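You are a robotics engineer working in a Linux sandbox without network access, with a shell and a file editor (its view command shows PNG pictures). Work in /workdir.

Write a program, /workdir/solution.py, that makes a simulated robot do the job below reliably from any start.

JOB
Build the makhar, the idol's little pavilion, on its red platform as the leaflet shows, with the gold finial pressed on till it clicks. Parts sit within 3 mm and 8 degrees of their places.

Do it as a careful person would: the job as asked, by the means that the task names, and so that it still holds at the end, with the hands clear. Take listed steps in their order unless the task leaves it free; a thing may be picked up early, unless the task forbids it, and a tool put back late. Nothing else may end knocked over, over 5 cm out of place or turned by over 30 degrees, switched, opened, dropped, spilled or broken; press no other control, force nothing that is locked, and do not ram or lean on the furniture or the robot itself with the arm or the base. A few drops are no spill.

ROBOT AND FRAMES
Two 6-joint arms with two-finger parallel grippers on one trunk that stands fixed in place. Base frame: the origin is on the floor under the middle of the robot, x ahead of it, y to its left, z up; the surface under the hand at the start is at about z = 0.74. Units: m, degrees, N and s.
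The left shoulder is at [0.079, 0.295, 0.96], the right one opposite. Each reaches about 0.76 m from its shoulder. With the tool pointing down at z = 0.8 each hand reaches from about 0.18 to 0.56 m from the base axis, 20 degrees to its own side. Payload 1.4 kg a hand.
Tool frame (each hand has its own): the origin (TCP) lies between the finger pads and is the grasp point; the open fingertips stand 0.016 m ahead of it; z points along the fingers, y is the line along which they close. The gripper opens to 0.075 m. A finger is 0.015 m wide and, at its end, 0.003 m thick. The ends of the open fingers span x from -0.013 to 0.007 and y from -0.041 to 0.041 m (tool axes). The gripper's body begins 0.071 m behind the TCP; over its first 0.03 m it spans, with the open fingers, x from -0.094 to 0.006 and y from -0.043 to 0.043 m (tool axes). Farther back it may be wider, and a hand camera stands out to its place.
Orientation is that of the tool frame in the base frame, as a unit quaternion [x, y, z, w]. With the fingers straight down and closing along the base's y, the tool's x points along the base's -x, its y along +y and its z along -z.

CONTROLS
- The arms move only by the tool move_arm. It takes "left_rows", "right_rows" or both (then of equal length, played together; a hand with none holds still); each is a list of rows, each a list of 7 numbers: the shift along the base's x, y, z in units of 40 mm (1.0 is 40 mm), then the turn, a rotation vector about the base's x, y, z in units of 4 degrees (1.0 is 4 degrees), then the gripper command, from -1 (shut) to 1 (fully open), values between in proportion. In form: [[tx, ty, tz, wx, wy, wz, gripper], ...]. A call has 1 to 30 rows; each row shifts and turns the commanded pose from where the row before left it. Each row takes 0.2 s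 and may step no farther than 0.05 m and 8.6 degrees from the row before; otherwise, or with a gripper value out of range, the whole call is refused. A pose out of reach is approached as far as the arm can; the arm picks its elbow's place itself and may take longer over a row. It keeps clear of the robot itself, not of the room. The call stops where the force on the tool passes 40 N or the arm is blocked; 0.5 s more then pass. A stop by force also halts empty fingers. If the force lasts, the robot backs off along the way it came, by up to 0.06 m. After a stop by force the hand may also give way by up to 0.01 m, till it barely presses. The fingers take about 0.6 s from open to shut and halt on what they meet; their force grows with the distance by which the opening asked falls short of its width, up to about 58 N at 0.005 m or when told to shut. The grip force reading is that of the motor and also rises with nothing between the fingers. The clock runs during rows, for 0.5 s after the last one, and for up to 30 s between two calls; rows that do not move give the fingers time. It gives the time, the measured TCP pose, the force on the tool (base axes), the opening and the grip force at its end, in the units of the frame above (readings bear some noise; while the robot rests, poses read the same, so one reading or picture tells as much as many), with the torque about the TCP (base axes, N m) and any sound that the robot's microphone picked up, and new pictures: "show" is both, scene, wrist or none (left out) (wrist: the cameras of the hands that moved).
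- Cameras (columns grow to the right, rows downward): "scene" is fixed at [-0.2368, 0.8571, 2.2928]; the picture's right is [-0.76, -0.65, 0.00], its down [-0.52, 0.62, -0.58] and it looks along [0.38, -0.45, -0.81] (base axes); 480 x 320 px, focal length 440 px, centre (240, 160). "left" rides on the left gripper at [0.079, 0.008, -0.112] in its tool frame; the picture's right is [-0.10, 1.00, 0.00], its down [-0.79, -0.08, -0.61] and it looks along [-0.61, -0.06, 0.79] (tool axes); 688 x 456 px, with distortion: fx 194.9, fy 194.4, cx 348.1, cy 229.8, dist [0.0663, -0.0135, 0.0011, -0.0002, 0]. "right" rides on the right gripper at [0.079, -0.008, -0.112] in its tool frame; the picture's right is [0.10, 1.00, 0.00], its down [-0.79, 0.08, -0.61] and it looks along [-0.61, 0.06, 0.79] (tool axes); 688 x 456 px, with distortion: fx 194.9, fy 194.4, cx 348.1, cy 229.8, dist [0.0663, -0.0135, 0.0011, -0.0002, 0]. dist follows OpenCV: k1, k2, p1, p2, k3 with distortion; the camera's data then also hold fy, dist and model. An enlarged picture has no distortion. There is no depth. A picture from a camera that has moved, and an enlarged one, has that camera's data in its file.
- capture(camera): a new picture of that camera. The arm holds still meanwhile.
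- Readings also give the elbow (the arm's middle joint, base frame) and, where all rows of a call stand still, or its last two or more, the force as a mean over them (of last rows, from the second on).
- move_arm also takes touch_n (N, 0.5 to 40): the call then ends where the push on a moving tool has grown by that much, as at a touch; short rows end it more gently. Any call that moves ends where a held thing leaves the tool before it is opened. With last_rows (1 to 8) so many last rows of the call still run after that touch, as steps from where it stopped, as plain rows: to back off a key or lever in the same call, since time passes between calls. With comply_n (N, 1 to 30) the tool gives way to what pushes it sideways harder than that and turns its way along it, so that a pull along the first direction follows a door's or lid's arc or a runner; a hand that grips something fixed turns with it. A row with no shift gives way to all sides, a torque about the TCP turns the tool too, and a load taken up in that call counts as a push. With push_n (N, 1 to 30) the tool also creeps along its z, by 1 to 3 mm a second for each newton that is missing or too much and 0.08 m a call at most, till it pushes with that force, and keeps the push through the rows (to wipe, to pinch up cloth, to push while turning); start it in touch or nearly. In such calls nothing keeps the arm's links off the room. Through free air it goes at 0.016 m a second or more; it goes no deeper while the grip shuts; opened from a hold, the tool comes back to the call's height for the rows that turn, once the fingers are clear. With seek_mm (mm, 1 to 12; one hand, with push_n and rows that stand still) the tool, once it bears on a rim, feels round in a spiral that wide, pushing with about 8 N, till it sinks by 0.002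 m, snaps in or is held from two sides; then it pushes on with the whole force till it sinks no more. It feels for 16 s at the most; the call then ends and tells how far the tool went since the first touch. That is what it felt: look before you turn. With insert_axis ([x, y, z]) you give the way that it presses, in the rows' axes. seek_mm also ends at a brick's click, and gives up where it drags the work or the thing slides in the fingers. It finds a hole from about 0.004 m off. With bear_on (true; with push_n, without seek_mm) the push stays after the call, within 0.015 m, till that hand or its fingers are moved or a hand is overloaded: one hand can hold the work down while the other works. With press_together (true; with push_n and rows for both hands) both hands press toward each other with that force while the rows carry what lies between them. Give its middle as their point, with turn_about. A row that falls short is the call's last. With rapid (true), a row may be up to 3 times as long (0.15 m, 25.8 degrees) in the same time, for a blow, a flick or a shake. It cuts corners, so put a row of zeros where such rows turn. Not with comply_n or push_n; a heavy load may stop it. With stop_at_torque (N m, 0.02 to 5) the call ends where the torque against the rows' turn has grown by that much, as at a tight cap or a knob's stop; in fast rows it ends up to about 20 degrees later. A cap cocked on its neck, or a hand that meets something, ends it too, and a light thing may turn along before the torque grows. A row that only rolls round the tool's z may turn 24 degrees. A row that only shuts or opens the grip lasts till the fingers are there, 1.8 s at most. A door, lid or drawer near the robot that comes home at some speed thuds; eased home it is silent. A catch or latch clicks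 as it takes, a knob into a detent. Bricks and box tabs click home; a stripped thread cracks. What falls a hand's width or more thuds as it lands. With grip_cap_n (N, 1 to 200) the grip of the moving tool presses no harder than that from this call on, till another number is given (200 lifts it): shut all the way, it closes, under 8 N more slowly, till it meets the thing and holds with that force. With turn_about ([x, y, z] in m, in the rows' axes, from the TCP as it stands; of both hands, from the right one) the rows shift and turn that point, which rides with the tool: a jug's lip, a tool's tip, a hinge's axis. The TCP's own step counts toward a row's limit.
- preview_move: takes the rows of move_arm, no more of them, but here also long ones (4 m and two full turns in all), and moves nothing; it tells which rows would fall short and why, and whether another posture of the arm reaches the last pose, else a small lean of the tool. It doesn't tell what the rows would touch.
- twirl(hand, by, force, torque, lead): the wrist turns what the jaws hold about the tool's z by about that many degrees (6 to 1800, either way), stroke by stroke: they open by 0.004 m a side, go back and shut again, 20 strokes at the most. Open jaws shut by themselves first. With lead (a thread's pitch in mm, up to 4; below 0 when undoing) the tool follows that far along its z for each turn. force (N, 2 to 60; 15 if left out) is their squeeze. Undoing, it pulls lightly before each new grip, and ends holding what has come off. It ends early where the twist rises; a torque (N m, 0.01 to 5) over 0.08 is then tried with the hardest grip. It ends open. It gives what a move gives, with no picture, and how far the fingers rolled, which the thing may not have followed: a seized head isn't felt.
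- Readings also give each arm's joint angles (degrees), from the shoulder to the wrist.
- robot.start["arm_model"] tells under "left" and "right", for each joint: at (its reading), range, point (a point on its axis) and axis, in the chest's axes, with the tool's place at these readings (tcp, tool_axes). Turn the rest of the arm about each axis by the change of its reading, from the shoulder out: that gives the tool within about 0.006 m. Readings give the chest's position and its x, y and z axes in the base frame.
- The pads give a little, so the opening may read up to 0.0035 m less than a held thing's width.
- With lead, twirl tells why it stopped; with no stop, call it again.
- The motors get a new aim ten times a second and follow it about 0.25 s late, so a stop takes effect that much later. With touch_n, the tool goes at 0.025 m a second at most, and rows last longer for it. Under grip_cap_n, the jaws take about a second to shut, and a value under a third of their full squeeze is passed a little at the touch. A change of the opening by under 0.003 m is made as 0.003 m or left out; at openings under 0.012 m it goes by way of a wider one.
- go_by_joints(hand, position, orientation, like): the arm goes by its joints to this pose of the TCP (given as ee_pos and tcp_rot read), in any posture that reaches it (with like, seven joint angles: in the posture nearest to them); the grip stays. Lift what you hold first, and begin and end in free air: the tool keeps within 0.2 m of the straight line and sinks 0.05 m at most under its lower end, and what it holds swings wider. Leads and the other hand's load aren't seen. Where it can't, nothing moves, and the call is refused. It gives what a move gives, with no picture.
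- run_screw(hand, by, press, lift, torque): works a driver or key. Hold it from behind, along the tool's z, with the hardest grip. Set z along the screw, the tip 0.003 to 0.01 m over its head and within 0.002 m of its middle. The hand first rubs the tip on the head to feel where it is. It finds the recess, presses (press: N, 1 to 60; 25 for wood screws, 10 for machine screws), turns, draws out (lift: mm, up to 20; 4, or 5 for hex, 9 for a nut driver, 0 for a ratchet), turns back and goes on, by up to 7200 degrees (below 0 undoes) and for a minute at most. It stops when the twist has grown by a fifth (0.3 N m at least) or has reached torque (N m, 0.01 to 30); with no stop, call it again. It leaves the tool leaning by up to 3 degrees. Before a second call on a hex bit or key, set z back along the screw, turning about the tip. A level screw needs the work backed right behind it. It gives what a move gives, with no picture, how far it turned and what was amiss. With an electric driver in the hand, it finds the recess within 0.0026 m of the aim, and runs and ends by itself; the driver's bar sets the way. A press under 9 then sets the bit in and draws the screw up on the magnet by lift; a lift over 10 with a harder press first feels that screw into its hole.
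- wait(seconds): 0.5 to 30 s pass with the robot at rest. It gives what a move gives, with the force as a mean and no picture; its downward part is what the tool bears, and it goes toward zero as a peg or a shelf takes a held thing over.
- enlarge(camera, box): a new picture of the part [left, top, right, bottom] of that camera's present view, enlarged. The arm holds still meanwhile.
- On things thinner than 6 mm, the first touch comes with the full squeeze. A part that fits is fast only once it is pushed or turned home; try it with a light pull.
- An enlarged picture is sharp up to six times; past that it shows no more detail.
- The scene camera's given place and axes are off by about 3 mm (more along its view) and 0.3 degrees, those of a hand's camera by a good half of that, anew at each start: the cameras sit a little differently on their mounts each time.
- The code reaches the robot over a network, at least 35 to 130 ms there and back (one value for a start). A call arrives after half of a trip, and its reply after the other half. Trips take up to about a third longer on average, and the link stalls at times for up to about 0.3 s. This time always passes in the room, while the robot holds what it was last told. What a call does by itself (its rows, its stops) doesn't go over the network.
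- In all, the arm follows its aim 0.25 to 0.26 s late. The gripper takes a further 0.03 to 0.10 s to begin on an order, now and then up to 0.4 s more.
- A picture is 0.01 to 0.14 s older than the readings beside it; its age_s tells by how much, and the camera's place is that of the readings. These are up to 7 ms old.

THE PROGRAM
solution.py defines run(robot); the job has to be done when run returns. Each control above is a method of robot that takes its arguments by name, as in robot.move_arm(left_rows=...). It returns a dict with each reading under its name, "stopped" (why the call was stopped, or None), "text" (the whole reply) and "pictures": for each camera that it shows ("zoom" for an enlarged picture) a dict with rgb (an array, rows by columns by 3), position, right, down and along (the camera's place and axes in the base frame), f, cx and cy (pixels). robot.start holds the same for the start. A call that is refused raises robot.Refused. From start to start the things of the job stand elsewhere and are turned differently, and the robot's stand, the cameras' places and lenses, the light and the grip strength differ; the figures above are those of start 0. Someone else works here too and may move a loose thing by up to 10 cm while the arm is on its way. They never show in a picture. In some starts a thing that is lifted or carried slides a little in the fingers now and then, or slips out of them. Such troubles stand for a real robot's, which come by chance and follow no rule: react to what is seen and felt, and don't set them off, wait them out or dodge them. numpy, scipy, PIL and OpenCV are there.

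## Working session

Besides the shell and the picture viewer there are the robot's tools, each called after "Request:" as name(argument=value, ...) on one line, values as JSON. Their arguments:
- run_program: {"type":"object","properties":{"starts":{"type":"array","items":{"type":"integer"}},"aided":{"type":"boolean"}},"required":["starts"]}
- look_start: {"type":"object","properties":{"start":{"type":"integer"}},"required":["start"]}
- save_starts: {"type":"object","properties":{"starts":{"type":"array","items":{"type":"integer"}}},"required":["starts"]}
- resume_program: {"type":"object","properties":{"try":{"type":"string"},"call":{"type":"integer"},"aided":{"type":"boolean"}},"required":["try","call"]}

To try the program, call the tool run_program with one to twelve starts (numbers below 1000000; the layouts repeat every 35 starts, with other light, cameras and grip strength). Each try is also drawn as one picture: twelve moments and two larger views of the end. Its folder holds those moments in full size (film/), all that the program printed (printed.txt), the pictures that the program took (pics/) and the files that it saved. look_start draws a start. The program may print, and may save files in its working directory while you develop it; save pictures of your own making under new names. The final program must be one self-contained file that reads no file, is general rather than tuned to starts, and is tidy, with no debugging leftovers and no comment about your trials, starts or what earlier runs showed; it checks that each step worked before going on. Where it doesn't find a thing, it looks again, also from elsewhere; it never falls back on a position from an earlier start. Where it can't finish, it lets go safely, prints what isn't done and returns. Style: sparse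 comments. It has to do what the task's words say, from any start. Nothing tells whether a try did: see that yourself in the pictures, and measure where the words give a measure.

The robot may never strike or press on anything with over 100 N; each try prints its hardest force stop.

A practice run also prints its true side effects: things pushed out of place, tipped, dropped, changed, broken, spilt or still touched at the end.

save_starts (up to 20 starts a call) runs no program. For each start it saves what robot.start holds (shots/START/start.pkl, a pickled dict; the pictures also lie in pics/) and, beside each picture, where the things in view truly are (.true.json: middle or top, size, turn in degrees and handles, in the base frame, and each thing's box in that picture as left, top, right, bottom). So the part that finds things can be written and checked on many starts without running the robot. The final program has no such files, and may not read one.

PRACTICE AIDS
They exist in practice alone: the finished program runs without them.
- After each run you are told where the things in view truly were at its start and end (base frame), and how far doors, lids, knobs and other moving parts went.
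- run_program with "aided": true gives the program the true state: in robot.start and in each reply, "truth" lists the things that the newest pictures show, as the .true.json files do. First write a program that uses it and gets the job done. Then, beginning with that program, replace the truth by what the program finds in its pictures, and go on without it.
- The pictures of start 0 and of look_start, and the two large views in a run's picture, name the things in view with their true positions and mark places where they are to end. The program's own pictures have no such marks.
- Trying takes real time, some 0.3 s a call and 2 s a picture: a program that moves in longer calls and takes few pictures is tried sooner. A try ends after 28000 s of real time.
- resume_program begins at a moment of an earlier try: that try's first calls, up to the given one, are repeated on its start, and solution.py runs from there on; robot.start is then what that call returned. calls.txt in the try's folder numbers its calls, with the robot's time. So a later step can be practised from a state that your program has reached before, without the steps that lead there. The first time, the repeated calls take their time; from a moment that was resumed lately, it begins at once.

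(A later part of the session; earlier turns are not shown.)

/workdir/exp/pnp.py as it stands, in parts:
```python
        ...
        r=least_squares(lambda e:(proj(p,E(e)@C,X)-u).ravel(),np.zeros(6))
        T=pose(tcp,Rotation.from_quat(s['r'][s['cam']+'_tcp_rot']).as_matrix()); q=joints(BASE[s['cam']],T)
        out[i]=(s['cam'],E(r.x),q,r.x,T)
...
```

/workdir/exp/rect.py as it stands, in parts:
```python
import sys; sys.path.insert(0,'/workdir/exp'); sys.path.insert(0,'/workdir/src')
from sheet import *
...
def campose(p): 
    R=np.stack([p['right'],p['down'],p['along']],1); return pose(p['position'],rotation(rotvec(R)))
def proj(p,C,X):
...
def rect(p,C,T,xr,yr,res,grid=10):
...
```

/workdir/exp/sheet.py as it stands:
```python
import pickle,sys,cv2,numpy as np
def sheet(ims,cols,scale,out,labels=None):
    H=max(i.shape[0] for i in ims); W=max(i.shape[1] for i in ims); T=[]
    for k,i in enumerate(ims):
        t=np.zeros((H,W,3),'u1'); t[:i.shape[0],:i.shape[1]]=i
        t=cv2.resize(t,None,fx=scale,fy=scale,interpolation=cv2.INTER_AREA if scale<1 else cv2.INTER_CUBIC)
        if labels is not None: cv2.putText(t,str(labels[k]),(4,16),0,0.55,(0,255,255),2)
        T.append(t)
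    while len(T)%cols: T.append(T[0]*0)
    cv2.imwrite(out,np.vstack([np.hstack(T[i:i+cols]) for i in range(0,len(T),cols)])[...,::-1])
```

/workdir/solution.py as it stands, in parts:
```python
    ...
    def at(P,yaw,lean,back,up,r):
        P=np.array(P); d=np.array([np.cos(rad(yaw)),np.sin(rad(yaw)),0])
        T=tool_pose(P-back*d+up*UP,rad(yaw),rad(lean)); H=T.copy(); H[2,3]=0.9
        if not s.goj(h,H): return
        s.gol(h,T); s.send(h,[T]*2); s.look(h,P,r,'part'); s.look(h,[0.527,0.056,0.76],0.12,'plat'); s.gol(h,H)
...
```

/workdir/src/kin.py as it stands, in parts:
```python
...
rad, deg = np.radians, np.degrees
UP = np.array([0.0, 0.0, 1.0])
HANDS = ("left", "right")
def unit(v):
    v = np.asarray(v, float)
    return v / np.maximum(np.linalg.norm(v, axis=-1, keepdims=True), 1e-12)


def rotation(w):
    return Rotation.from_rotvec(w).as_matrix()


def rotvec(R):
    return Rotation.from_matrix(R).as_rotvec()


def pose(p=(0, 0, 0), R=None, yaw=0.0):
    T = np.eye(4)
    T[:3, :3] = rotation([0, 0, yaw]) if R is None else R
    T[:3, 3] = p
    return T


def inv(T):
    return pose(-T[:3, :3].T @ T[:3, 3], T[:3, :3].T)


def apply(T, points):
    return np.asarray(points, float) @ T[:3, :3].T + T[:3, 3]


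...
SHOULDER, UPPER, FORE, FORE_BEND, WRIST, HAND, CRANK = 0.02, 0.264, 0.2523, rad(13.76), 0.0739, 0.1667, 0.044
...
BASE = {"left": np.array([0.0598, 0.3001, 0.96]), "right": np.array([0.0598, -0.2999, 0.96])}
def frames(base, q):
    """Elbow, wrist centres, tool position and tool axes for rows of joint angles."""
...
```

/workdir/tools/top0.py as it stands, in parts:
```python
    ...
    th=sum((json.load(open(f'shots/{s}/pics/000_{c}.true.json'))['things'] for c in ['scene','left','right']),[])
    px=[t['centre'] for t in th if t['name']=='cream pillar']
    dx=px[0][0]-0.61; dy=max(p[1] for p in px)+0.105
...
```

View /tmp/a.png

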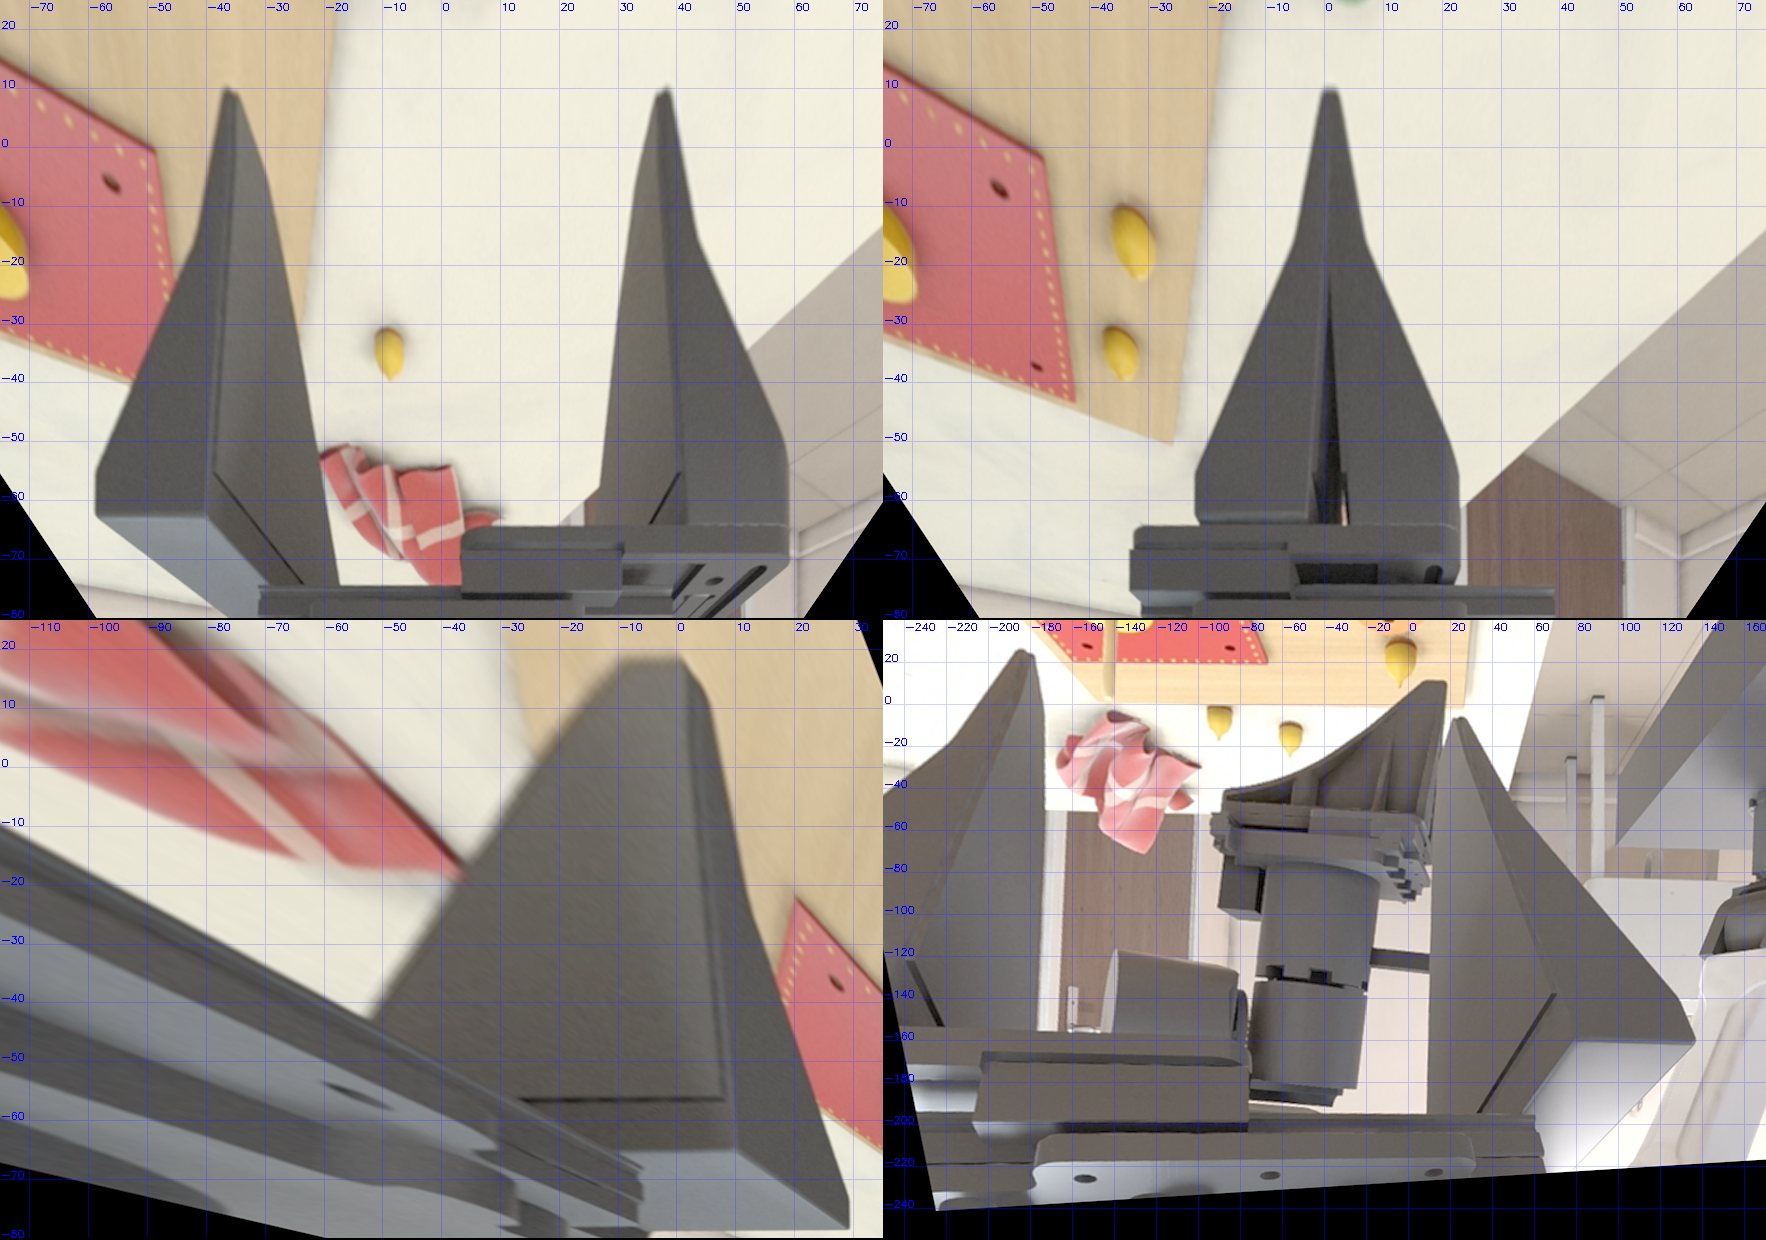

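```bash
cd /workdir
cat > src/shapes.py <<'EOF'
from kin import *
from scipy.spatial import ConvexHull

RED, ORANGE, YELLOW, GOLD, GREEN, CREAM, WOOD, HOLE, BLACK, ANY = range(10)
MM = 0.001
TABLE = 0.74


def box(x, y, z, at=(0, 0)):
    """Corners of a box with half sizes x and y that spans the heights z."""
    return np.array([[at[0] + a * x, at[1] + b * y, c] for a in (-1, 1) for b in (-1, 1) for c in z], float)


def plate(outline, half):
    return np.array([[x, s * half, z] for x, z in outline for s in (-1, 1)], float)


def spokes(n):
    a = np.arange(n) * 2 * np.pi / n
    return np.stack([np.cos(a), np.sin(a), 0 * a], 1)


def columns(n, *parts):
    return np.hstack([np.broadcast_to(p, (n, np.shape(p)[-1] if np.ndim(p) else 1)) for p in parts])


class Solid:
    def __init__(self, points, paint):
        self.points, self.paint = np.asarray(points, float) * MM, paint
        self.planes = np.unique(ConvexHull(self.points).equations.round(6), axis=0)
        self.lo, self.hi = self.points.min(0), self.points.max(0)


class Shape:
    """Convex solids and the edges a camera can see on them. Sizes are given in mm."""

    def __init__(self, name, paint, step=2.0):
        self.name, self.paint, self.step = name, paint, step
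        self.solids = []
        self.ridges = np.zeros((0, 14))  # point, tangent, two face normals, bevel, paint
        self.marks = np.zeros((0, 11))  # point, face normal, outward, paint inside, paint outside
        self.flanks = np.zeros((0, 5))  # radius, height, normal, paint

    def block(self, points, paint, bevel=0.0, seen=True):
        self.solids.append(Solid(points, paint))
        hull = ConvexHull(points)
        for i, j in [(i, j) for i, row in enumerate(hull.neighbors) for j in row if i < j and seen]:
            a, b = hull.equations[[i, j], :3]
            if a @ b < 0.9999:
                p, q = points[np.intersect1d(hull.simplices[i], hull.simplices[j])]
                line = self.along(p, q) - bevel * (a + b) / (1 + a @ b)
                self.ridges = np.vstack([self.ridges, columns(len(line), line * MM, unit(q - p), a, b, bevel * MM, paint)])
        return self

    def along(self, p, q):
        n = max(1, round(np.linalg.norm(q - p) / self.step))
        return p + (q - p) * ((np.arange(n) + 0.5) / n)[:, None]

    def circle(self, r):
        return spokes(max(20, round(2 * np.pi * r / self.step)))

    def lathe(self, profile, paint, bands=()):
        """A convex turned piece; bands are painted (from, to, paint) stretches."""
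        profile = np.array(profile, float)
        self.solids.append(Solid(np.vstack([r * spokes(10) + z * UP for r, z in profile]), paint))
        normals = np.vstack([[0, -1], unit(np.diff(profile, axis=0))[:, ::-1] * [1, -1], [0, 1]])

        def paint_at(z):
            return next((p for lo, hi, p in bands if lo <= z <= hi), paint)

        for k, (r, z) in enumerate(profile):
            out = self.circle(r)
            a, b = (n[0] * out + n[1] * UP for n in normals[k:k + 2])
            self.ridges = np.vstack([self.ridges, columns(len(out), (r * out + z * UP) * MM, np.cross(UP, out), a, b, 0, paint_at(z))])
            if k:
                rows = [[*(p * MM), *normals[k], paint_at(p[1])] for p in self.along(profile[k - 1], profile[k])]
                self.flanks = np.vstack([self.flanks, rows])
        for lo, hi, band in bands:
            for z, way in ((lo, -1), (hi, 1)):
                if profile[0, 1] < z < profile[-1, 1]:
                    r = np.interp(z, profile[:, 1], profile[:, 0])
                    out = self.circle(r)
                    self.mark(r * out + z * UP, out, way * UP, band, paint)
        return self

    def mark(self, points, normal, outward, inside, outside):
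        self.marks = np.vstack([self.marks, columns(len(points), points * MM, normal, outward, inside, outside)])

    def ring(self, centre, r, inside, outside, normal=UP):
        out = self.circle(r) if r > 2 else spokes(6)
        self.mark(centre + r * out, normal, out, inside, outside)
        return self

    def slot(self, x, y, centre, outside, normal=UP):
        corners = centre + np.array([[x, y, 0], [-x, y, 0], [-x, -y, 0], [x, -y, 0]])
        for p, q in zip(corners, np.roll(corners, -1, 0)):
            self.mark(self.along(p, q), normal, unit(np.cross(q - p, UP)), HOLE, outside)
        return self

    def done(self, round_=False):
        self.round = round_
        self.corners = np.vstack([s.points for s in self.solids])
        self.lo, self.hi = self.corners.min(0), self.corners.max(0)
        self.centre = (self.lo + self.hi) / 2
        self.radius = np.linalg.norm(self.corners - self.centre, axis=1).max()
        return self

    def edges(self, eye):
        """Edge samples seen from `eye`: point, tangent, outward direction, paints inside and outside."""
        g = self.ridges
        view = unit(eye - g[:, :3])
        a, b = (view * g[:, 6:9]).sum(1), (view * g[:, 9:12]).sum(1)
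        g, view = g[a * b < 0], view[a * b < 0]
        out = unit(np.cross(g[:, 3:6], view))
        out *= np.sign((out * (g[:, 6:9] + g[:, 9:12])).sum(1, keepdims=True))
        rows = [columns(len(g), g[:, :3] + g[:, 12:13] * out, g[:, 3:6], out, g[:, 13:], ANY)]
        m = self.marks[(unit(eye - self.marks[:, :3]) * self.marks[:, 3:6]).sum(1) > 0.2]
        rows.append(np.hstack([m[:, :3], np.cross(m[:, 3:6], m[:, 6:9]), m[:, 6:]]))
        r, z, nr, nz, paint = self.flanks.T
        c = (nr * r + nz * (z - eye[2])) / (nr * max(np.hypot(eye[0], eye[1]), 1e-6))
        r, z, nr, nz, paint, c = (v[abs(c) < 0.97, None] for v in (r, z, nr, nz, paint, c))
        for way in (-1, 1):
            angle = np.arctan2(eye[1], eye[0]) + way * np.arccos(c)
            out = np.hstack([np.cos(angle), np.sin(angle), 0 * angle])
            rows.append(columns(len(r), r * out + z * UP, nr * UP - nz * out, nr * out + nz * UP, paint, ANY))
        return np.vstack(rows)


POSTS = [(x, y) for y in (55, -55) for x in (-78, 78)]
DECK, PEG_AT = 28, (0, 6)


def make_platform():
    s = Shape("platform", RED, 3).block(box(102, 79, (0, DECK)), RED, 1.5)
    for x, y in POSTS:
        s.ring((x, y, DECK), 10.6, YELLOW, RED).ring((x, y, DECK), 7.3, RED, YELLOW)
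    s.slot(54.3, 3.3, (0, 55, DECK), RED).slot(3.3, 32.3, (-78, 0, DECK), RED).slot(3.3, 32.3, (78, 0, DECK), RED)
    s.step = 1.5
    return s.block(np.vstack([box(5, 5, (DECK, DECK + 7.5), PEG_AT), box(3, 3, [DECK + 10], PEG_AT)]), WOOD).done()


def make_seat():
    s = Shape("seat", YELLOW).block(box(26, 26, (0, 18)), YELLOW, 2.0).slot(5.5, 5.5, (0, 0, 0), YELLOW, -UP)
    for out in spokes(12):
        s.ring(16 * out + 18.3 * UP, 1.5, RED, YELLOW)
    return s.done()


def make_panel():
    top = [(54 * np.cos(a), 75 + 45 * np.sin(a)) for a in np.linspace(0, np.pi, 15)]
    return Shape("back panel", GREEN, 3).block(plate([(-54, 0), (54, 0)] + top, 3), GREEN, 0.5).done()


def make_railing():
    outline = [(s * x, z) for x, z in ((32, 0), (32, 46), (20, 54)) for s in (-1, 1)]
    return Shape("railing", GREEN).block(plate(outline, 3), GREEN, 0.5).done()


def make_pillar():
    s = Shape("pillar", CREAM)
    s.lathe([(3.5, -14), (5.2, -11), (5.2, 0)], WOOD)
    s.lathe([(13, 0), (13, 7), (8.5, 18)], CREAM, [(0, 7, YELLOW)])
    s.lathe([(8.5, 18), (8.5, 132)], CREAM, [(24, 29, RED), (74, 79, RED), (122, 127, RED)])
    s.lathe([(8.5, 132), (12, 144), (12, 151)], CREAM, [(144, 151, YELLOW)])
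    return s.lathe([(3.4, 151), (3.4, 192), (1.6, 197)], WOOD).done(True)


def make_bar(name, paint, half, hole):
    s = Shape(name, paint, 3).block(box(half, 11, (0, 12)), paint, 1.0)
    for x in (-hole, hole):
        s.ring((x, 0, 12), 4.1, HOLE, paint).ring((x, 0, 0), 4.1, HOLE, paint, -UP)
    return s


def make_arch():
    s = make_bar("arch", ORANGE, 92, 78)
    curve = [(62, -41), (52, -41), (45, -27), (31, -16), (19, -13), (0, -5)]
    for (x0, z0), (x1, z1) in zip(curve, curve[1:]):
        for way in (-1, 1):
            s.block(plate([(way * x0, z0), (way * x1, z1), (way * x0, 1), (way * x1, 1)], 3), ORANGE)
    return s.done()


def make_roof():
    s = Shape("roof", RED, 4).block(box(102, 79, (0, 6)), RED, 1.0)
    for x, y in POSTS:
        s.ring((x, y, 6), 4.1, HOLE, RED).ring((x, y, 0), 4.1, HOLE, RED, -UP)
    s.step = 2
    return s.lathe([(25, 6), (25, 28)], YELLOW).lathe([(3.4, 28), (3.4, 81), (2, 84)], WOOD).done()


def make_dome(name, paint, profile, through, bands=()):
    s = Shape(name, paint, 1.2).lathe(profile, paint, bands).ring((0, 0, 0), 4.1, HOLE, paint, -UP)
    return s.ring((0, 0, profile[-1][1]), 4.1, HOLE, paint) if through else s


RACK_PLACES = ([("pillar", 137, y, 28, 0) for y in (115, 35, -45, -125)]
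               + [("arch", x, 40, 58, 90) for x in (20, 76)] + [("beam", x, 45, 20, 90) for x in (-139, -85)]
               + [("railing", -35, y, 12, 90) for y in (95, -5)] + [("back panel", 10, -115, 12, 0)])


def make_rack():
    s = Shape("rack", WOOD, 6).block(box(165, 150, (0, 12)), WOOD, 1.5)
    for name, x, y, z, _ in RACK_PLACES:
        stands = {"pillar": [(17, 17, z, 0)], "arch": [(10, 10, z, 78), (10, 10, z, -78), (3, 3, z + 7, 78), (3, 3, z + 7, -78)],
                  "beam": [(15, 5, z + 3, 35), (15, 5, z + 3, -35)], "railing": [(9, 38, z + 12, 0)], "back panel": [(60, 9, z + 12, 0)]}
        for a, b, top, off in stands[name]:
            s.block(box(a, b, (12, top), (x, y + off)), WOOD, seen=False)
    return s.done()


SHAPES = {s.name: s for s in (
    make_platform(), make_seat(), make_panel(), make_railing(), make_pillar(), make_arch(), make_roof(), make_rack(),
    make_bar("beam", RED, 68, 55).done(),
    make_dome("corner dome", YELLOW, [(10.5, 0), (12, 2.5), (12, 11), (9.5, 18), (5.5, 22.5), (3, 25)], False, [(2.5, 5.5, RED)])
    .lathe([(3, 25), (0.9, 32)], YELLOW).done(True),
    make_dome("orange dome", ORANGE, [(27, 0), (28.5, 3), (28.5, 10), (25.5, 18), (17, 24), (9, 26)], True).done(True),
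    make_dome("green dome", GREEN, [(18, 0), (19, 2), (19, 8), (16.5, 15), (11, 21)], True).done(True),
    make_dome("finial", GOLD, [(8, 0), (10.5, 2.5), (10.5, 12.5), (4.5, 17.5)], False)
    .lathe([(4.5, 17.5), (5.5, 21.5), (0.8, 31)], GOLD).done(True),
    Shape("board", WOOD, 6).block(box(165, 150, (0, 12)), WOOD, 1.5).done())}


def make_finger(way):
    cuts = [(17, -9, 4, 2), (-15, -35, 7, 6.5), (-38, -62, 8, 17), (-52, -93, 8, 23), (-74, -93, 8, 23)]
    s = Shape("finger", BLACK)
    for pair in zip(cuts, cuts[1:]):
        s.block(np.array([[x, way * y, z] for z, *xs, t in pair for x in xs for y in (-0.8, t + 0.8)]), BLACK, seen=False)
    return s.done()


FINGERS = {way: make_finger(way) for way in (-1, 1)}
PALM = (Shape("palm", BLACK).block(box(52, 44, (-101, -63), (-44, 0)), BLACK, seen=False)
        .block(np.vstack([31 * spokes(8) + [-44, 0, z] for z in (-101, -270)]), BLACK, seen=False).done())
STALK = (Shape("stalk", BLACK).block(box(45, 8, (-130, -114), (30, 0)), BLACK, seen=False)
         .block(box(19, 22, (-141, -103), (87, 0)), BLACK, seen=False).done())
EOF
cat > src/sight.py <<'EOF'
from shapes import *
import cv2

cv2.setNumThreads(1)


def ramp(v, a, b):
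    return np.clip((v - a) / (b - a), 0, 1)


def paint_table():
    """How well each of 64 x 64 x 64 colours suits each paint."""
    grid = (np.stack(np.meshgrid(*[np.arange(64)] * 3, indexing="ij"), -1).reshape(-1, 1, 3) * 4 + 2) / 255
    h, s, v = cv2.cvtColor(grid.astype(np.float32), cv2.COLOR_RGB2HSV)[:, 0].T
    h = np.where(h > 270, h - 360, h)

    def hue(a, b, c, d):
        return ramp(h, a, b) * ramp(h, d, c) * ramp(v, 0.04, 0.12)

    glare = 0.25 * ramp(v, 0.93, 1.0)
    table = np.ones((10, len(h)), np.float32)
    table[RED] = hue(-35, -20, 8, 17) * ramp(s, 0.2, 0.38)
    table[ORANGE] = hue(5, 12, 28, 38) * ramp(s + glare, 0.45, 0.65)
    table[YELLOW] = hue(26, 36, 62, 75) * ramp(s + glare + 0.012 * np.clip(h - 38, 0, 10), 0.5, 0.72)
    table[GOLD] = hue(22, 32, 60, 72) * ramp(s + glare, 0.45, 0.68)
    table[GREEN] = hue(70, 95, 170, 190) * ramp(s, 0.18, 0.35)
    table[CREAM] = ramp(s, 0.55, 0.35) * ramp(v, 0.2, 0.35)
    table[WOOD] = hue(15, 25, 50, 62) * ramp(s + glare, 0.15, 0.28) * ramp(s, 0.85, 0.68)
    table[BLACK] = ramp(s, 0.45, 0.3) * ramp(v, 0.55, 0.4)
    return table


PAINTS = paint_table()
OPPONENT = np.array([[0.2, 0.2, 0.2], [0.7, -0.7, 0], [0.35, 0.35, -0.7]], np.float32).T


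def colour_index(rgb):
    c = rgb.astype(np.int32) >> 2
    return c[..., 0] << 12 | c[..., 1] << 6 | c[..., 2]


def tone(rgb):
    return np.log(rgb.astype(np.float32) + 20) @ OPPONENT


def suits(inside, outside, inner, outer):
    """How well the colours on both sides of an edge agree with its paints."""
    a, b = PAINTS[inside, inner], PAINTS[outside, outer]
    a = a * np.where(inside == HOLE, 1 - 0.6 * PAINTS[outside, inner], 1)
    b = b * np.where((outside == ANY) & (inside != CREAM), 1 - 0.7 * PAINTS[inside, outer], 1)
    return (0.08 + 0.92 * a) * (0.15 + 0.85 * b)


def first_hit(eye, rays, things):
    """Distance along unit rays to the first solid of `things` (shape, pose), and its paint."""
    depth, paint = np.full(len(rays), np.inf), np.full(len(rays), ANY)
    for shape, T in things:
        to = apply(T, shape.centre) - eye
        ahead = rays @ to
        near = np.flatnonzero((to @ to - ahead ** 2 < shape.radius ** 2) & (ahead > -shape.radius))
        if not len(near):
            continue
        origin, local = (eye - T[:3, 3]) @ T[:3, :3], rays[near] @ T[:3, :3]
        for solid in shape.solids:
            slope = solid.planes[:, :3] @ local.T + 1e-12
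            t = -(solid.planes[:, :3] @ origin + solid.planes[:, 3])[:, None] / slope
            enter, leave = np.where(slope < 0, t, 0).max(0), np.where(slope > 0, t, 9).min(0)
            hit = (enter < leave) & (enter < depth[near])
            depth[near[hit]], paint[near[hit]] = enter[hit], solid.paint
    return depth, paint


def moved(T, centre, d):
    R = rotation(d[3:6])
    return pose(centre + d[:3] + R @ (T[:3, 3] - centre), R @ T[:3, :3])


def difference(T, centre, T2):
    """The twist about `centre` that takes T to T2."""
    D = T2 @ inv(T)
    return np.r_[apply(D, centre) - centre, rotvec(D[:3, :3])]


def camera_pose(data):
    return pose(data["position"], rotation(rotvec(np.stack([data["right"], data["down"], data["along"]], 1))))


class Fit:
    def __init__(self, T, info=None, quality=0.0, count=0, surprise=0.0):
        self.T, self.info, self.quality, self.count, self.surprise = T, info, quality, count, surprise


class Picture:
    def __init__(self, data):
        self.rgb, self.f, self.c = np.ascontiguousarray(data["rgb"]), data["f"], np.array([data["cx"], data["cy"]]) - 0.5
        self.size = np.array(self.rgb.shape[1::-1])
        self.read = self.T = camera_pose(data)
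        self.levels = {}

    def level(self, k):
        if k not in self.levels:
            self.levels[k] = cv2.pyrDown(self.level(k - 1)) if k else self.rgb
        return self.levels[k]

    def project(self, points):
        p = (points - self.T[:3, 3]) @ self.T[:3, :3]
        z = np.maximum(p[..., 2], 1e-3)
        return p[..., :2] / z[..., None] * self.f + self.c, z

    def rays(self, pixels):
        xy = (np.asarray(pixels, float) - self.c) / self.f
        return unit(np.concatenate([xy, np.ones_like(xy[..., :1])], -1) @ self.T[:3, :3].T)

    def on_plane(self, pixels, z):
        rays = self.rays(pixels)
        return self.T[:3, 3] + rays * (z - self.T[2, 3]) / np.minimum(rays[..., 2:], -1e-3)

    def slopes(self, pixels, z):
        """Pixels per metre of motion in the room."""
        R = self.T[:3, :3]
        return (self.f * R.T[:2] - (pixels - self.c)[:, :, None] * R[:, 2]) / z[:, None, None]

    def outline(self, shape, T, others, spacing=4, most=300):
        """Visible edge samples: point, pixel, normal in the picture, paint inside, paint outside."""
        eye = self.T[:3, 3]
        e = shape.edges(apply(inv(T), eye))
        points = apply(T, e[:, :3])
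        u, z = self.project(points)
        keep = (z > 0.03) & (u > 4).all(1) & (u < self.size - 5).all(1)
        e, points, u, z = e[keep], points[keep], u[keep], z[keep]
        S = self.slopes(u, z) @ T[:3, :3]
        n = unit((S @ e[:, 3:6, None])[:, ::-1, 0] * [1, -1])
        n *= np.sign((n * (S @ e[:, 6:9, None])[:, :, 0]).sum(1, keepdims=True))
        cell = (u // spacing) @ [8, 8000] + (np.arctan2(n[:, 1], n[:, 0]) + 3.5) // 0.9
        keep = np.unique(cell, return_index=True)[1]
        keep = keep[np.linspace(0, len(keep) - 1, min(len(keep), 2 * most)).astype(int)]
        inside, outside, points, u, n = e[keep, 9].astype(int), e[keep, 10].astype(int), points[keep], u[keep], n[keep]
        depth, paint = first_hit(eye, self.rays(u + 2.0 * n * (outside == ANY)[:, None]), [(shape, T)] + others)
        far = np.linalg.norm(points - eye, axis=1)
        keep = np.flatnonzero((depth > far - 0.0025) & ((paint != inside) | (outside != ANY)))
        keep = keep[np.linspace(0, len(keep) - 1, min(len(keep), most)).astype(int)]
        return points[keep], u[keep], n[keep], inside[keep], outside[keep]

    def shifts(self, outline, spread, k, count):
        """The best shifts of a whole outline, searched in the k times halved picture."""
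        _, u, n, inside, outside = (v[::1 + len(outline[0]) // 90] for v in outline)
        scale = 2 ** k
        reach = np.ceil(np.minimum(3.3 * np.sqrt(np.diag(spread)) / scale + 1, 30)).astype(int)
        pad = reach.max() + 4
        image = cv2.copyMakeBorder(self.level(k), pad, pad, pad, pad, cv2.BORDER_REPLICATE)
        index, tones = colour_index(image).ravel(), tone(image).reshape(-1, 3)
        grid = np.stack(np.meshgrid(np.arange(-reach[0], reach[0] + 1), np.arange(-reach[1], reach[1] + 1)), -1)
        stride = np.array([1, image.shape[1]])
        a, b = ((np.rint(u / scale + way * n + pad).astype(int) @ stride)[:, None] + (grid @ stride).ravel() for way in (-1.3, 1.3))
        step = np.sqrt(np.square(np.take(tones, a, 0) - np.take(tones, b, 0)) @ np.ones(3, np.float32))
        score = (step / (step + 0.12) * suits(inside[:, None], outside[:, None], index[a], index[b])).mean(0).reshape(grid.shape[:2])
        off = grid * scale
        score *= np.exp(-0.02 * (off @ np.linalg.inv(spread + scale ** 2 * np.eye(2)) * off).sum(-1))
        peaks = (score >= cv2.dilate(score, np.ones((5, 5)))) & (score > 0.75 * score.max())
        return off[peaks][np.argsort(-score[peaks])[:count]]

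    def crossings(self, outline, k, reach):
        """The three likeliest edge positions along each normal, in pixels, and their scores."""
        _, u, n, inside, outside = outline
        steps = np.arange(-reach - 3, reach + 4)
        line = u[:, None] / 2 ** k + n[:, None] * steps[:, None]
        across = (n[:, ::-1] * [1, -1])[:, None]
        rgb = sum(cv2.remap(self.level(k), (line + s * across).astype(np.float32), None, cv2.INTER_LINEAR,
                            borderMode=cv2.BORDER_REPLICATE).astype(np.float32) for s in (-1, 0, 1)) / 3
        slope = np.linalg.norm((rgb[:, 4:-2] - rgb[:, 2:-4]) @ OPPONENT, axis=2)
        index, tones = colour_index(rgb), tone(rgb)
        step = np.linalg.norm(tones[:, 4:-2] - tones[:, 2:-4], axis=2)
        score = step ** 2 / (step ** 2 + 0.05 ** 2) * suits(inside[:, None], outside[:, None], index[:, 1:-5], index[:, 5:-1])
        score *= np.sqrt(slope / (cv2.dilate(slope, np.ones((1, 9))) + 1e-6))
        left, mid, right = slope[:, :-2], slope[:, 1:-1], slope[:, 2:]
        score = score[:, 1:-1] * ((mid >= left) & (mid > right))
        place = steps[4:-4] + np.clip(0.5 * (right - left) / (2 * mid - left - right + 1e-6), -0.5, 0.5)
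        best = np.argsort(-score, axis=1)[:, :3]
        return np.take_along_axis(place, best, 1) * 2 ** k, np.take_along_axis(score, best, 1)

    def refine(self, shape, T0, prior, d, others, passes):
        """Fits a shape's edges. `prior` is the information about its twist d from the pose T0."""
        centre = apply(T0, shape.centre)
        weight = np.pad(prior, (0, 1))
        weight[6, 6] = 1 / 0.3 ** 2
        d = np.r_[d, 0.0]
        for k, reach in passes:
            outline = points, u, n, _, outside = self.outline(shape, moved(T0, centre, d), others, 3 + 2 * k, 140 if k else 300)
            if len(u) < 12:
                return Fit(T0)
            place, score = self.crossings(outline, k, reach)
            along = (n[:, None] @ self.slopes(*self.project(points)))[:, 0]
            J = np.hstack([along, np.cross(points - centre - d[:3], along), (outside == ANY)[:, None]])
            start = np.r_[d[:6], 0.0]
            for sigma in np.geomspace(reach / 2.5, 0.7, 7) * 2 ** k:
                gap = place - (J @ (d - start))[:, None]
                w = score * np.exp(-0.5 * (gap / sigma) ** 2)
                w /= w.sum(1, keepdims=True) + 0.15
                w *= min(1, 60 / len(u)) / (0.7 * sigma) ** 2
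                info = (J.T * w.sum(1)) @ J
                d = d + np.linalg.solve(info + weight, J.T @ (w * gap).sum(1) - weight @ d)
        gap = place - (J @ (d - start))[:, None]
        match = (np.minimum(2.5 * score, 1) * np.exp(-0.5 * (gap / 2 ** k / 1.2) ** 2)).max(1)
        info = info[:6, :6] - np.outer(info[:6, 6], info[6, :6]) / (info[6, 6] + weight[6, 6])
        fit = Fit(moved(T0, centre, d), info, match.mean(), len(u), d[:6] @ prior @ d[:6])
        fit.detail = (outline, place, score, gap, match, d[6])  # dev
        return fit

    def fit(self, shape, T, spread, others, tries=3):
        """Finds a shape near the pose T, whose twist about its centre has the covariance `spread`."""
        outline = self.outline(shape, T, others)
        if len(outline[0]) < 12:
            return Fit(T)
        points, u = outline[:2]
        S = self.slopes(*self.project(points))
        J = np.concatenate([S, np.cross((points - apply(T, shape.centre))[:, None], S)], 2)
        mean = J.mean(0)
        shift = mean @ spread @ mean.T
        warp = np.sqrt(((J - mean) @ spread * (J - mean)).sum((1, 2)).max())
        width = np.sqrt(np.linalg.eigvalsh(shift)[1])
        finest = max(0, int(np.log2(max(np.ptp(u, axis=0).max(), 1) / 14)))
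        k = min(int(np.ceil(np.log2(max(width / 6, warp / 3, 1)))), finest, 4)
        prior = np.linalg.inv(spread + 1e-10 * np.eye(6))
        starts = [np.zeros(6)]
        if width > 2.5:
            gain = spread @ mean.T @ np.linalg.inv(shift + 0.25 * 4 ** k * np.eye(2))
            starts = [gain @ s for s in self.shifts(outline, shift, k, tries)] or starts
        coarse = min(int(np.ceil(np.log2(max(warp / 4, 2 ** k / 3, 1)))), finest, 3)
        passes = [(j, 9) for j in range(coarse, 0, -1)] + [(0, 9)] + [(0, 5)] * int(width + warp > 2.5)
        fits = [self.refine(shape, T, prior, d, others, passes) for d in starts]
        return max(fits, key=lambda f: f.quality - 0.003 * f.surprise)
EOF
cat > src/world.py <<'EOF'
from sight import *


def skew(p):
    return np.array([[0, -p[2], p[1]], [p[2], 0, -p[0]], [-p[1], p[0], 0]])


def about(point, R=np.eye(3)):
    """Takes a twist about `point`, in the axes R, to one about the room's origin."""
    return np.block([[R, skew(point) @ R], [np.zeros((3, 3)), R]])


def loose(shift, turn):
    """Variances of a twist from its spreads in mm and degrees."""
    return np.r_[np.broadcast_to(shift, 3) * MM, rad(np.broadcast_to(turn, 3))] ** 2


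class Body:
    def __init__(self, shape, slots):
        self.shape, self.name, self.slots = shape, shape.name, slots
        self.parent, self.local = None, np.eye(4)
        self.placed = False

    @property
    def T(self):
        return self.local if self.parent is None else self.parent.T @ self.local

    @property
    def centre(self):
        return apply(self.T, self.shape.centre)

    def axes(self):
        return about(self.T[:3, 3], np.eye(3) if self.parent is None else self.parent.T[:3, :3])

    def twist(self, size):
        J = np.zeros((6, size)) if self.parent is None else self.parent.twist(size)
        J[:, self.slots] = self.axes()
        return J

    def nudge(self, d):
        self.local = moved(self.local, self.local[:3, 3], d)


class Hand:
    """An arm's readings and a linear model of how its true pose differs from them."""

    # wander, joint zeros, sag, play, the arm's mount, the tool's mount
    WANDER = loose(0.6, 0.12)
    SPREAD = np.r_[WANDER, rad([0.7, 1, 1, 2, 2, 2]) ** 2, rad([0.7] * 5) ** 2, rad([0.15] * 6) ** 2, loose(4, 0.7), loose(3, 1.5)]

    def __init__(self, name, slots):
        self.name, self.slots, self.base = name, slots, BASE[name]
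        self.error = np.zeros(len(self.SPREAD))
        self.q, self.play, self.width = None, np.zeros(6), 0.075

    def take(self, reply):
        self.read = pose(reply[self.name + "_ee_pos"], Rotation.from_quat(reply[self.name + "_tcp_rot"]).as_matrix())
        self.width = reply[self.name + "_width"]
        a = reply[self.name + "_joint angles"]
        way = -1 if self.name == "left" else 1
        q = rad([way * a[0], a[1], a[3], a[4], way * (90 - a[5]), way * a[6]])
        travel = np.zeros(6) if self.q is None else q - self.q
        self.q, self.play = q, np.clip(self.play + travel / rad(0.2), -1, 1)
        self.features = self.terms(q)
        self.nudge(0)
        return abs(travel).max()

    def terms(self, q):
        elbow, wrist, hub, p, R = frames(self.base, q)
        side = np.array([-np.sin(q[0]), np.cos(q[0]), 0])
        axes = np.array([UP, side, side, side, unit(np.cross(hub - wrist, side)), R[:, 2]])
        pivots = np.array([self.base, self.base + SHOULDER * np.cross(side, UP), elbow, wrist, hub, hub])
        J = np.vstack([np.cross(axes, p - pivots).T, axes.T])
        palm = hub + 0.07 * R[:, 2] + 0.01 * R[:, 0]
        weights = np.array([palm, (palm + wrist + elbow) / 3, (palm + wrist) / 2, palm, palm, palm])
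        load = (np.cross(weights - pivots, -UP) * axes).sum(1) / [1, 0.3, 0.3, 0.15, 0.1, 0.05]
        return np.hstack([np.eye(6), J, (J * load)[:, 1:], J * self.play, about(self.base - p), about(np.zeros(3), R)])

    def nudge(self, d):
        self.error = self.error + d
        self.T = moved(self.read, self.read[:3, 3], self.features @ self.error)

    def twist(self, size):
        J = np.zeros((6, size))
        J[:, self.slots] = about(self.T[:3, 3]) @ self.features
        return J

    def pieces(self):
        return [(PALM, self.T)] + [(FINGERS[way], self.T @ pose([0, way * self.width / 2, 0])) for way in (-1, 1)]


class World:
    """A Kalman filter over the errors of both arms and the poses of all things."""

    def __init__(self):
        self.cov, self.bodies = np.zeros((0, 0)), []
        self.hands = {name: Hand(name, self.grow(Hand.SPREAD)) for name in HANDS}

    def grow(self, variances):
        n = len(self.cov)
        self.cov = np.pad(self.cov, (0, len(variances)))
        slots = np.arange(n, len(self.cov))
        self.cov[slots, slots] = variances
        return slots

    def add(self, name, T, variances, parent=None):
        body = Body(SHAPES[name], self.grow(variances))
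        self.bodies.append(body)
        self.put(body, T, variances, parent)
        return body

    def put(self, body, T, variances, parent=None):
        body.parent, body.local = parent, T if parent is None else inv(parent.T) @ T
        self.cov[body.slots] = self.cov[:, body.slots] = 0
        self.cov[body.slots, body.slots] = variances

    def attach(self, body, parent):
        """Lets a body ride on another body, a hand or (None) the table from now on."""
        n, T = len(self.cov), body.T
        J = body.twist(n) - (0 if parent is None else parent.twist(n))
        body.parent, body.local = parent, T if parent is None else inv(parent.T) @ T
        change = np.eye(n)
        change[body.slots] = np.linalg.solve(body.axes(), J)
        self.cov = change @ self.cov @ change.T

    def loosen(self, body, variances, frame=None):
        A = np.eye(6) if frame is None else np.linalg.solve(body.axes(), about(frame[:3, 3], frame[:3, :3]))
        self.cov[np.ix_(body.slots, body.slots)] += (A * variances) @ A.T

    def take(self, reply):
        for hand in self.hands.values():
            travel = hand.take(reply)
            keep = np.exp(-travel / rad(25)) * (0.97 if travel > rad(0.15) else 0.998)
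            s = hand.slots[:6]
            self.cov[s] *= keep
            self.cov[:, s] *= keep
            self.cov[s, s] += (1 - keep ** 2) * Hand.WANDER
            hand.error[:6] *= keep
            hand.nudge(0)

    def relative(self, body, other, centre):
        n = len(self.cov)
        return about(-centre) @ (body.twist(n) - (0 if other is None else other.twist(n)))

    def spread(self, body, other=None, centre=None):
        H = self.relative(body, other, body.centre if centre is None else centre)
        return H @ self.cov @ H.T

    def measure(self, body, other, T, info, centre=None):
        """Takes in that `body` was found at T, as seen from `other` where that is believed to be."""
        seen = T if other is None else inv(other.T) @ T
        centre = body.centre if centre is None else centre
        info = np.linalg.solve(np.eye(6) + info * loose(0.08, 0.04), info)
        total = np.zeros(len(self.cov))
        for _ in range(3):
            H = self.relative(body, other, centre)
            gain = self.cov @ H.T @ np.linalg.solve(np.eye(6) + info @ H @ self.cov @ H.T, info)
            step = gain @ (difference(body.T, centre, seen if other is None else other.T @ seen) + H @ total) - total
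            total += step
            for thing in self.bodies + list(self.hands.values()):
                thing.nudge(step[thing.slots])
            if abs(step).max() < 0.004:
                break
        self.cov -= gain @ H @ self.cov
        self.cov = (self.cov + self.cov.T) / 2

    def screens(self, hand, *without):
        """All that can hide something from a hand's camera."""
        things = [(b.shape, b.T) for b in self.bodies if b not in without]
        for h in self.hands.values():
            things += h.pieces() + ([] if h is hand else [(STALK, h.T)])
        return things

    def aim(self, picture, hand):
        picture.T = hand.T @ inv(hand.read) @ picture.read

    def track(self, picture, hand, body, least=0.5):
        self.aim(picture, hand)
        fit = picture.fit(body.shape, body.T, self.spread(body, hand) + np.diag(loose(0.15, 0.08)), self.screens(hand, body))
        fit.good = fit.quality > least and fit.surprise < 40
        if fit.good:
            self.measure(body, hand, fit.T, fit.info)
        return fit
EOF
cat > exp/draw.py <<'EOF'
import sys; sys.path.insert(0,'/workdir/exp'); sys.path.insert(0,'/workdir/src')
import os; os.environ['OPENBLAS_NUM_THREADS']='1'
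from sheet import *
from world import *
np.set_printoptions(precision=2,suppress=True,linewidth=170)
def overlay(pic,fits,mag=1,im=None):
    im=pic.rgb.copy() if im is None else im
    for f in fits:
        if not hasattr(f,'detail'): continue
        (P,u,n,i,o),place,score,gap,match,b=f.detail
        k=np.argmax(score*np.exp(-0.5*(gap/2.5)**2),1); g=gap[np.arange(len(u)),k]; at=u+n*(place-gap)[:,:1]
        for a,nn,gg,m in zip(at,n,g,match):
            c=(0,255,0) if m>0.5 else (0,0,255)
            cv2.circle(im,tuple(np.rint(a*16).astype(int)),16,c,-1,cv2.LINE_AA,4)
            if mag>1: cv2.line(im,tuple(np.rint(a*16).astype(int)),tuple(np.rint((a+nn*gg*mag)*16).astype(int)),c,1,cv2.LINE_AA,4)
        cv2.putText(im,'%.2f'%f.quality,tuple(np.clip(u.mean(0),20,pic.size-40).astype(int)),0,0.5,(255,255,255),2)
    return im
EOF
cat > exp/replay1.py <<'EOF'
from draw import *
import time
st=int(sys.argv[1])
S=pickle.load(open(f'/workdir/runs/007_start{st}/shots.pkl','rb'))
import json
tr={(t['name'],tuple(t['centre'])):t for c in ['scene','left','right'] for t in json.load(open(f'/workdir/shots/{st}/pics/000_{c}.true.json'))['things']}.values()
g=lambda n:[t for t in tr if t['name']==n]
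pil=np.array([t['centre'] for t in g('cream pillar')]); o=np.array([pil[0,0]-0.61,pil[:,1].max()+0.105,0])
W=World(); FL=lambda a,b:loose([a,a,0.02],[0.01,0.01,b])
t=g('red platform')[0]; plat=W.add('platform',pose([*t['centre'][:2],0.74],yaw=rad(t['yaw'])),FL(0.3,0.3))
rack=W.add('rack',pose(o+[0.473,-0.22,0.74]),FL(2,0.2)); board=W.add('board',pose(o+[0.473,0.34,0.74]),FL(2,0.2))
t=g('red roof')[0]; W.add('roof',pose([*t['centre'][:2],0.752],yaw=rad(t['yaw'])),FL(0.3,0.3))
t=g('yellow seat')[0]; W.add('seat',pose([*t['centre'][:2],0.752],yaw=rad(t['yaw'])),FL(0.3,0.3))
for n,x,y,z,a in RACK_PLACES: W.add(n,rack.T@pose(np.array([x,y,z])*MM,yaw=rad(a)),loose(0.5,0.3))
rec=[]; ims=[]; t0=time.time(); last=None; Q={}
for i,s in enumerate(S):
    if s['cam']=='scene' or s['tag']=='fingers': continue
    if s['r']['time_s']!=last: W.take(s['r']); last=s['r']['time_s']
    h=W.hands[s['cam']]; pic=Picture(s['pic']); T0=h.T.copy()
    fits=[W.track(pic,h,b) for b in sorted(W.bodies,key=lambda b:b.name in('rack','board'))]
    for b,f in zip(sorted(W.bodies,key=lambda b:b.name in('rack','board')),fits):
        if f.count: Q.setdefault(b.name,[]).append((f.quality,f.surprise,f.detail[5])); rec.append((i,b.name,W.bodies.index(b),f,pic.T,pic.f,pic.c,h.name,h.q,h.play.copy(),h.read,h.T))
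    if s['tag']=='plat':
        d=difference(T0,T0[:3,3],h.T)
        if len(sys.argv)>2: print(i,s['cam'][0],'q%.2f n%d s%.0f'%(fits[0].quality,fits[0].count,fits[0].surprise),d[:3]*1000,deg(d[3:]))
    if i%17==0 or i in(20,21): ims.append(overlay(pic,fits,5))
print('time',time.time()-t0,len(S))
for k,v in Q.items(): v=np.array(v); print(k,len(v),'q',np.percentile(v[:,0],[10,50,90]),'sur',np.percentile(v[:,1],[50,90]),'bias',np.median(v[:,2]).round(2))
for h in W.hands.values(): e=h.error; print(h.name,'dq',deg(e[6:12]),'sag',deg(e[12:17]),'play',deg(e[17:23]),'base',e[23:26]*1000,deg(e[26:29]),'tool',e[29:32]*1000,deg(e[32:35]))
for b in W.bodies[:3]: print(b.name,(b.T[:3,3]-o)*1000,deg(rotvec(b.T[:3,:3])))
pickle.dump(rec,open(f'/tmp/rec{st}.pkl','wb'))
sheet(ims[:12],3,0.95,'/tmp/a.png')
EOF
cd exp && python3 replay1.py 13 v | awk 'NR<25 || NR>72'
```

```text
19 l q0.92 n300 s1 [-2.2  -2.19  0.23] [ 0.68 -1.14 -1.1 ]
22 l q0.76 n300 s3 [-0.82  3.49 -3.14] [ 2.15 -0.78  0.08]
23 l q0.90 n300 s3 [-1.71 -1.36 -1.31] [ 0.37 -0.09 -0.02]
26 l q0.77 n300 s2 [-0.24  0.01 -0.15] [-0.05  0.05  0.08]
28 l q0.81 n300 s5 [ 2.16  1.81 -0.11] [-0.04 -0.21  0.3 ]
30 l q0.85 n300 s2 [-0.59  0.11 -0.71] [ 0.18 -0.05 -0.11]
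32 l q0.87 n300 s1 [ 0.3   0.18 -0.08] [-0.06 -0.03 -0.02]
35 l q0.85 n300 s2 [-0.06 -0.05  0.74] [-0.08 -0.07 -0.02]
37 l q0.91 n300 s0 [ 0.6  -0.17 -0.05] [0.02 0.1  0.01]
39 l q0.92 n300 s2 [ 0.6  -0.37  0.68] [-0.03 -0.1  -0.01]
42 l q0.83 n300 s3 [-0.79  0.34 -0.57] [-0.02 -0.1  -0.09]
45 l q0.87 n300 s1 [ 0.18 -0.45  0.04] [-0.03  0.06 -0.  ]
48 l q0.83 n300 s2 [-0.16 -0.42  0.03] [-0.03  0.17 -0.03]
51 l q0.88 n300 s4 [-0.01  0.02 -0.02] [-0.08  0.1  -0.1 ]
52 l q0.85 n300 s3 [ 0.83 -0.8  -0.01] [-0.06  0.08 -0.05]
55 l q0.85 n300 s1 [-0.    0.45  0.4 ] [ 0.06 -0.05  0.05]
56 l q0.78 n300 s4 [-0.39 -0.72 -0.37] [-0.11  0.08 -0.17]
58 l q0.84 n300 s6 [ 1.32 -0.02 -0.27] [-0.08 -0.14 -0.06]
61 l q0.79 n300 s5 [0.29 0.58 0.02] [-0.1   0.1   0.01]
62 l q0.88 n300 s1 [0.61 0.04 0.14] [-0.03 -0.02 -0.05]
64 l q0.83 n300 s3 [ 1.07 -0.18  0.01] [-0.04 -0.11  0.  ]
67 l q0.88 n300 s2 [-0.74 -0.39  0.09] [ 0.07  0.02 -0.07]
69 l q0.82 n300 s10 [ 0.61 -0.1  -0.39] [-0.12  0.16 -0.09]
71 l q0.83 n300 s3 [-0.2   0.33 -0.35] [ 0.07 -0.01  0.07]
time 8.587264060974121 210
platform 158 q [0.71 0.81 0.92] sur [1.59 4.54] bias -0.16
roof 111 q [0.72 0.86 0.99] sur [1.42 4.78] bias -0.26
rack 107 q [0.87 0.95 1.  ] sur [0.49 2.21] bias 0.0
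board 122 q [0.88 1.   1.  ] sur [0.32 1.8 ] bias -0.09
seat 36 q [0.38 0.72 0.93] sur [1.25 4.12] bias -0.41
pillar 224 q [0.58 0.72 0.83] sur [ 5.03 25.04] bias -0.06
arch 209 q [0.86 0.91 0.98] sur [1.23 4.17] bias -0.22
beam 72 q [0.78 0.94 0.98] sur [1.21 8.08] bias -0.3
railing 111 q [0.74 0.9  0.98] sur [0.6  2.28] bias -0.23
back panel 36 q [0.52 0.73 0.98] sur [0.74 3.35] bias -0.09
left dq [-0.21  0.49  0.28 -1.43  1.11  0.4 ] sag [ 0.31  0.14  0.8   0.34 -0.01] play [-0.13 -0.03  0.02 -0.02 -0.11 -0.05] base [-4.39 -1.29  1.63] [ 0.15 -0.93 -0.21] tool [ 3.21 -0.17 -1.89] [0.06 0.38 0.26]
right dq [-0.17 -0.18  0.25 -1.44  0.98 -1.32] sag [ 0.42  0.48  0.33  0.47 -0.01] play [-0.13 -0.04 -0.   -0.01 -0.06 -0.04] base [-3.74  0.24  1.17] [-0.06 -0.72 -0.17] tool [-0.48 -1.45  0.85] [ 0.14  0.1  -0.47]
platform [526.79  56.32 740.08] [  0.03  -0.   -88.02]
rack [ 472.86 -225.19  739.96] [-0.03  0.    0.03]
board [472.86 345.49 740.  ] [0.01 0.01 0.03]
```

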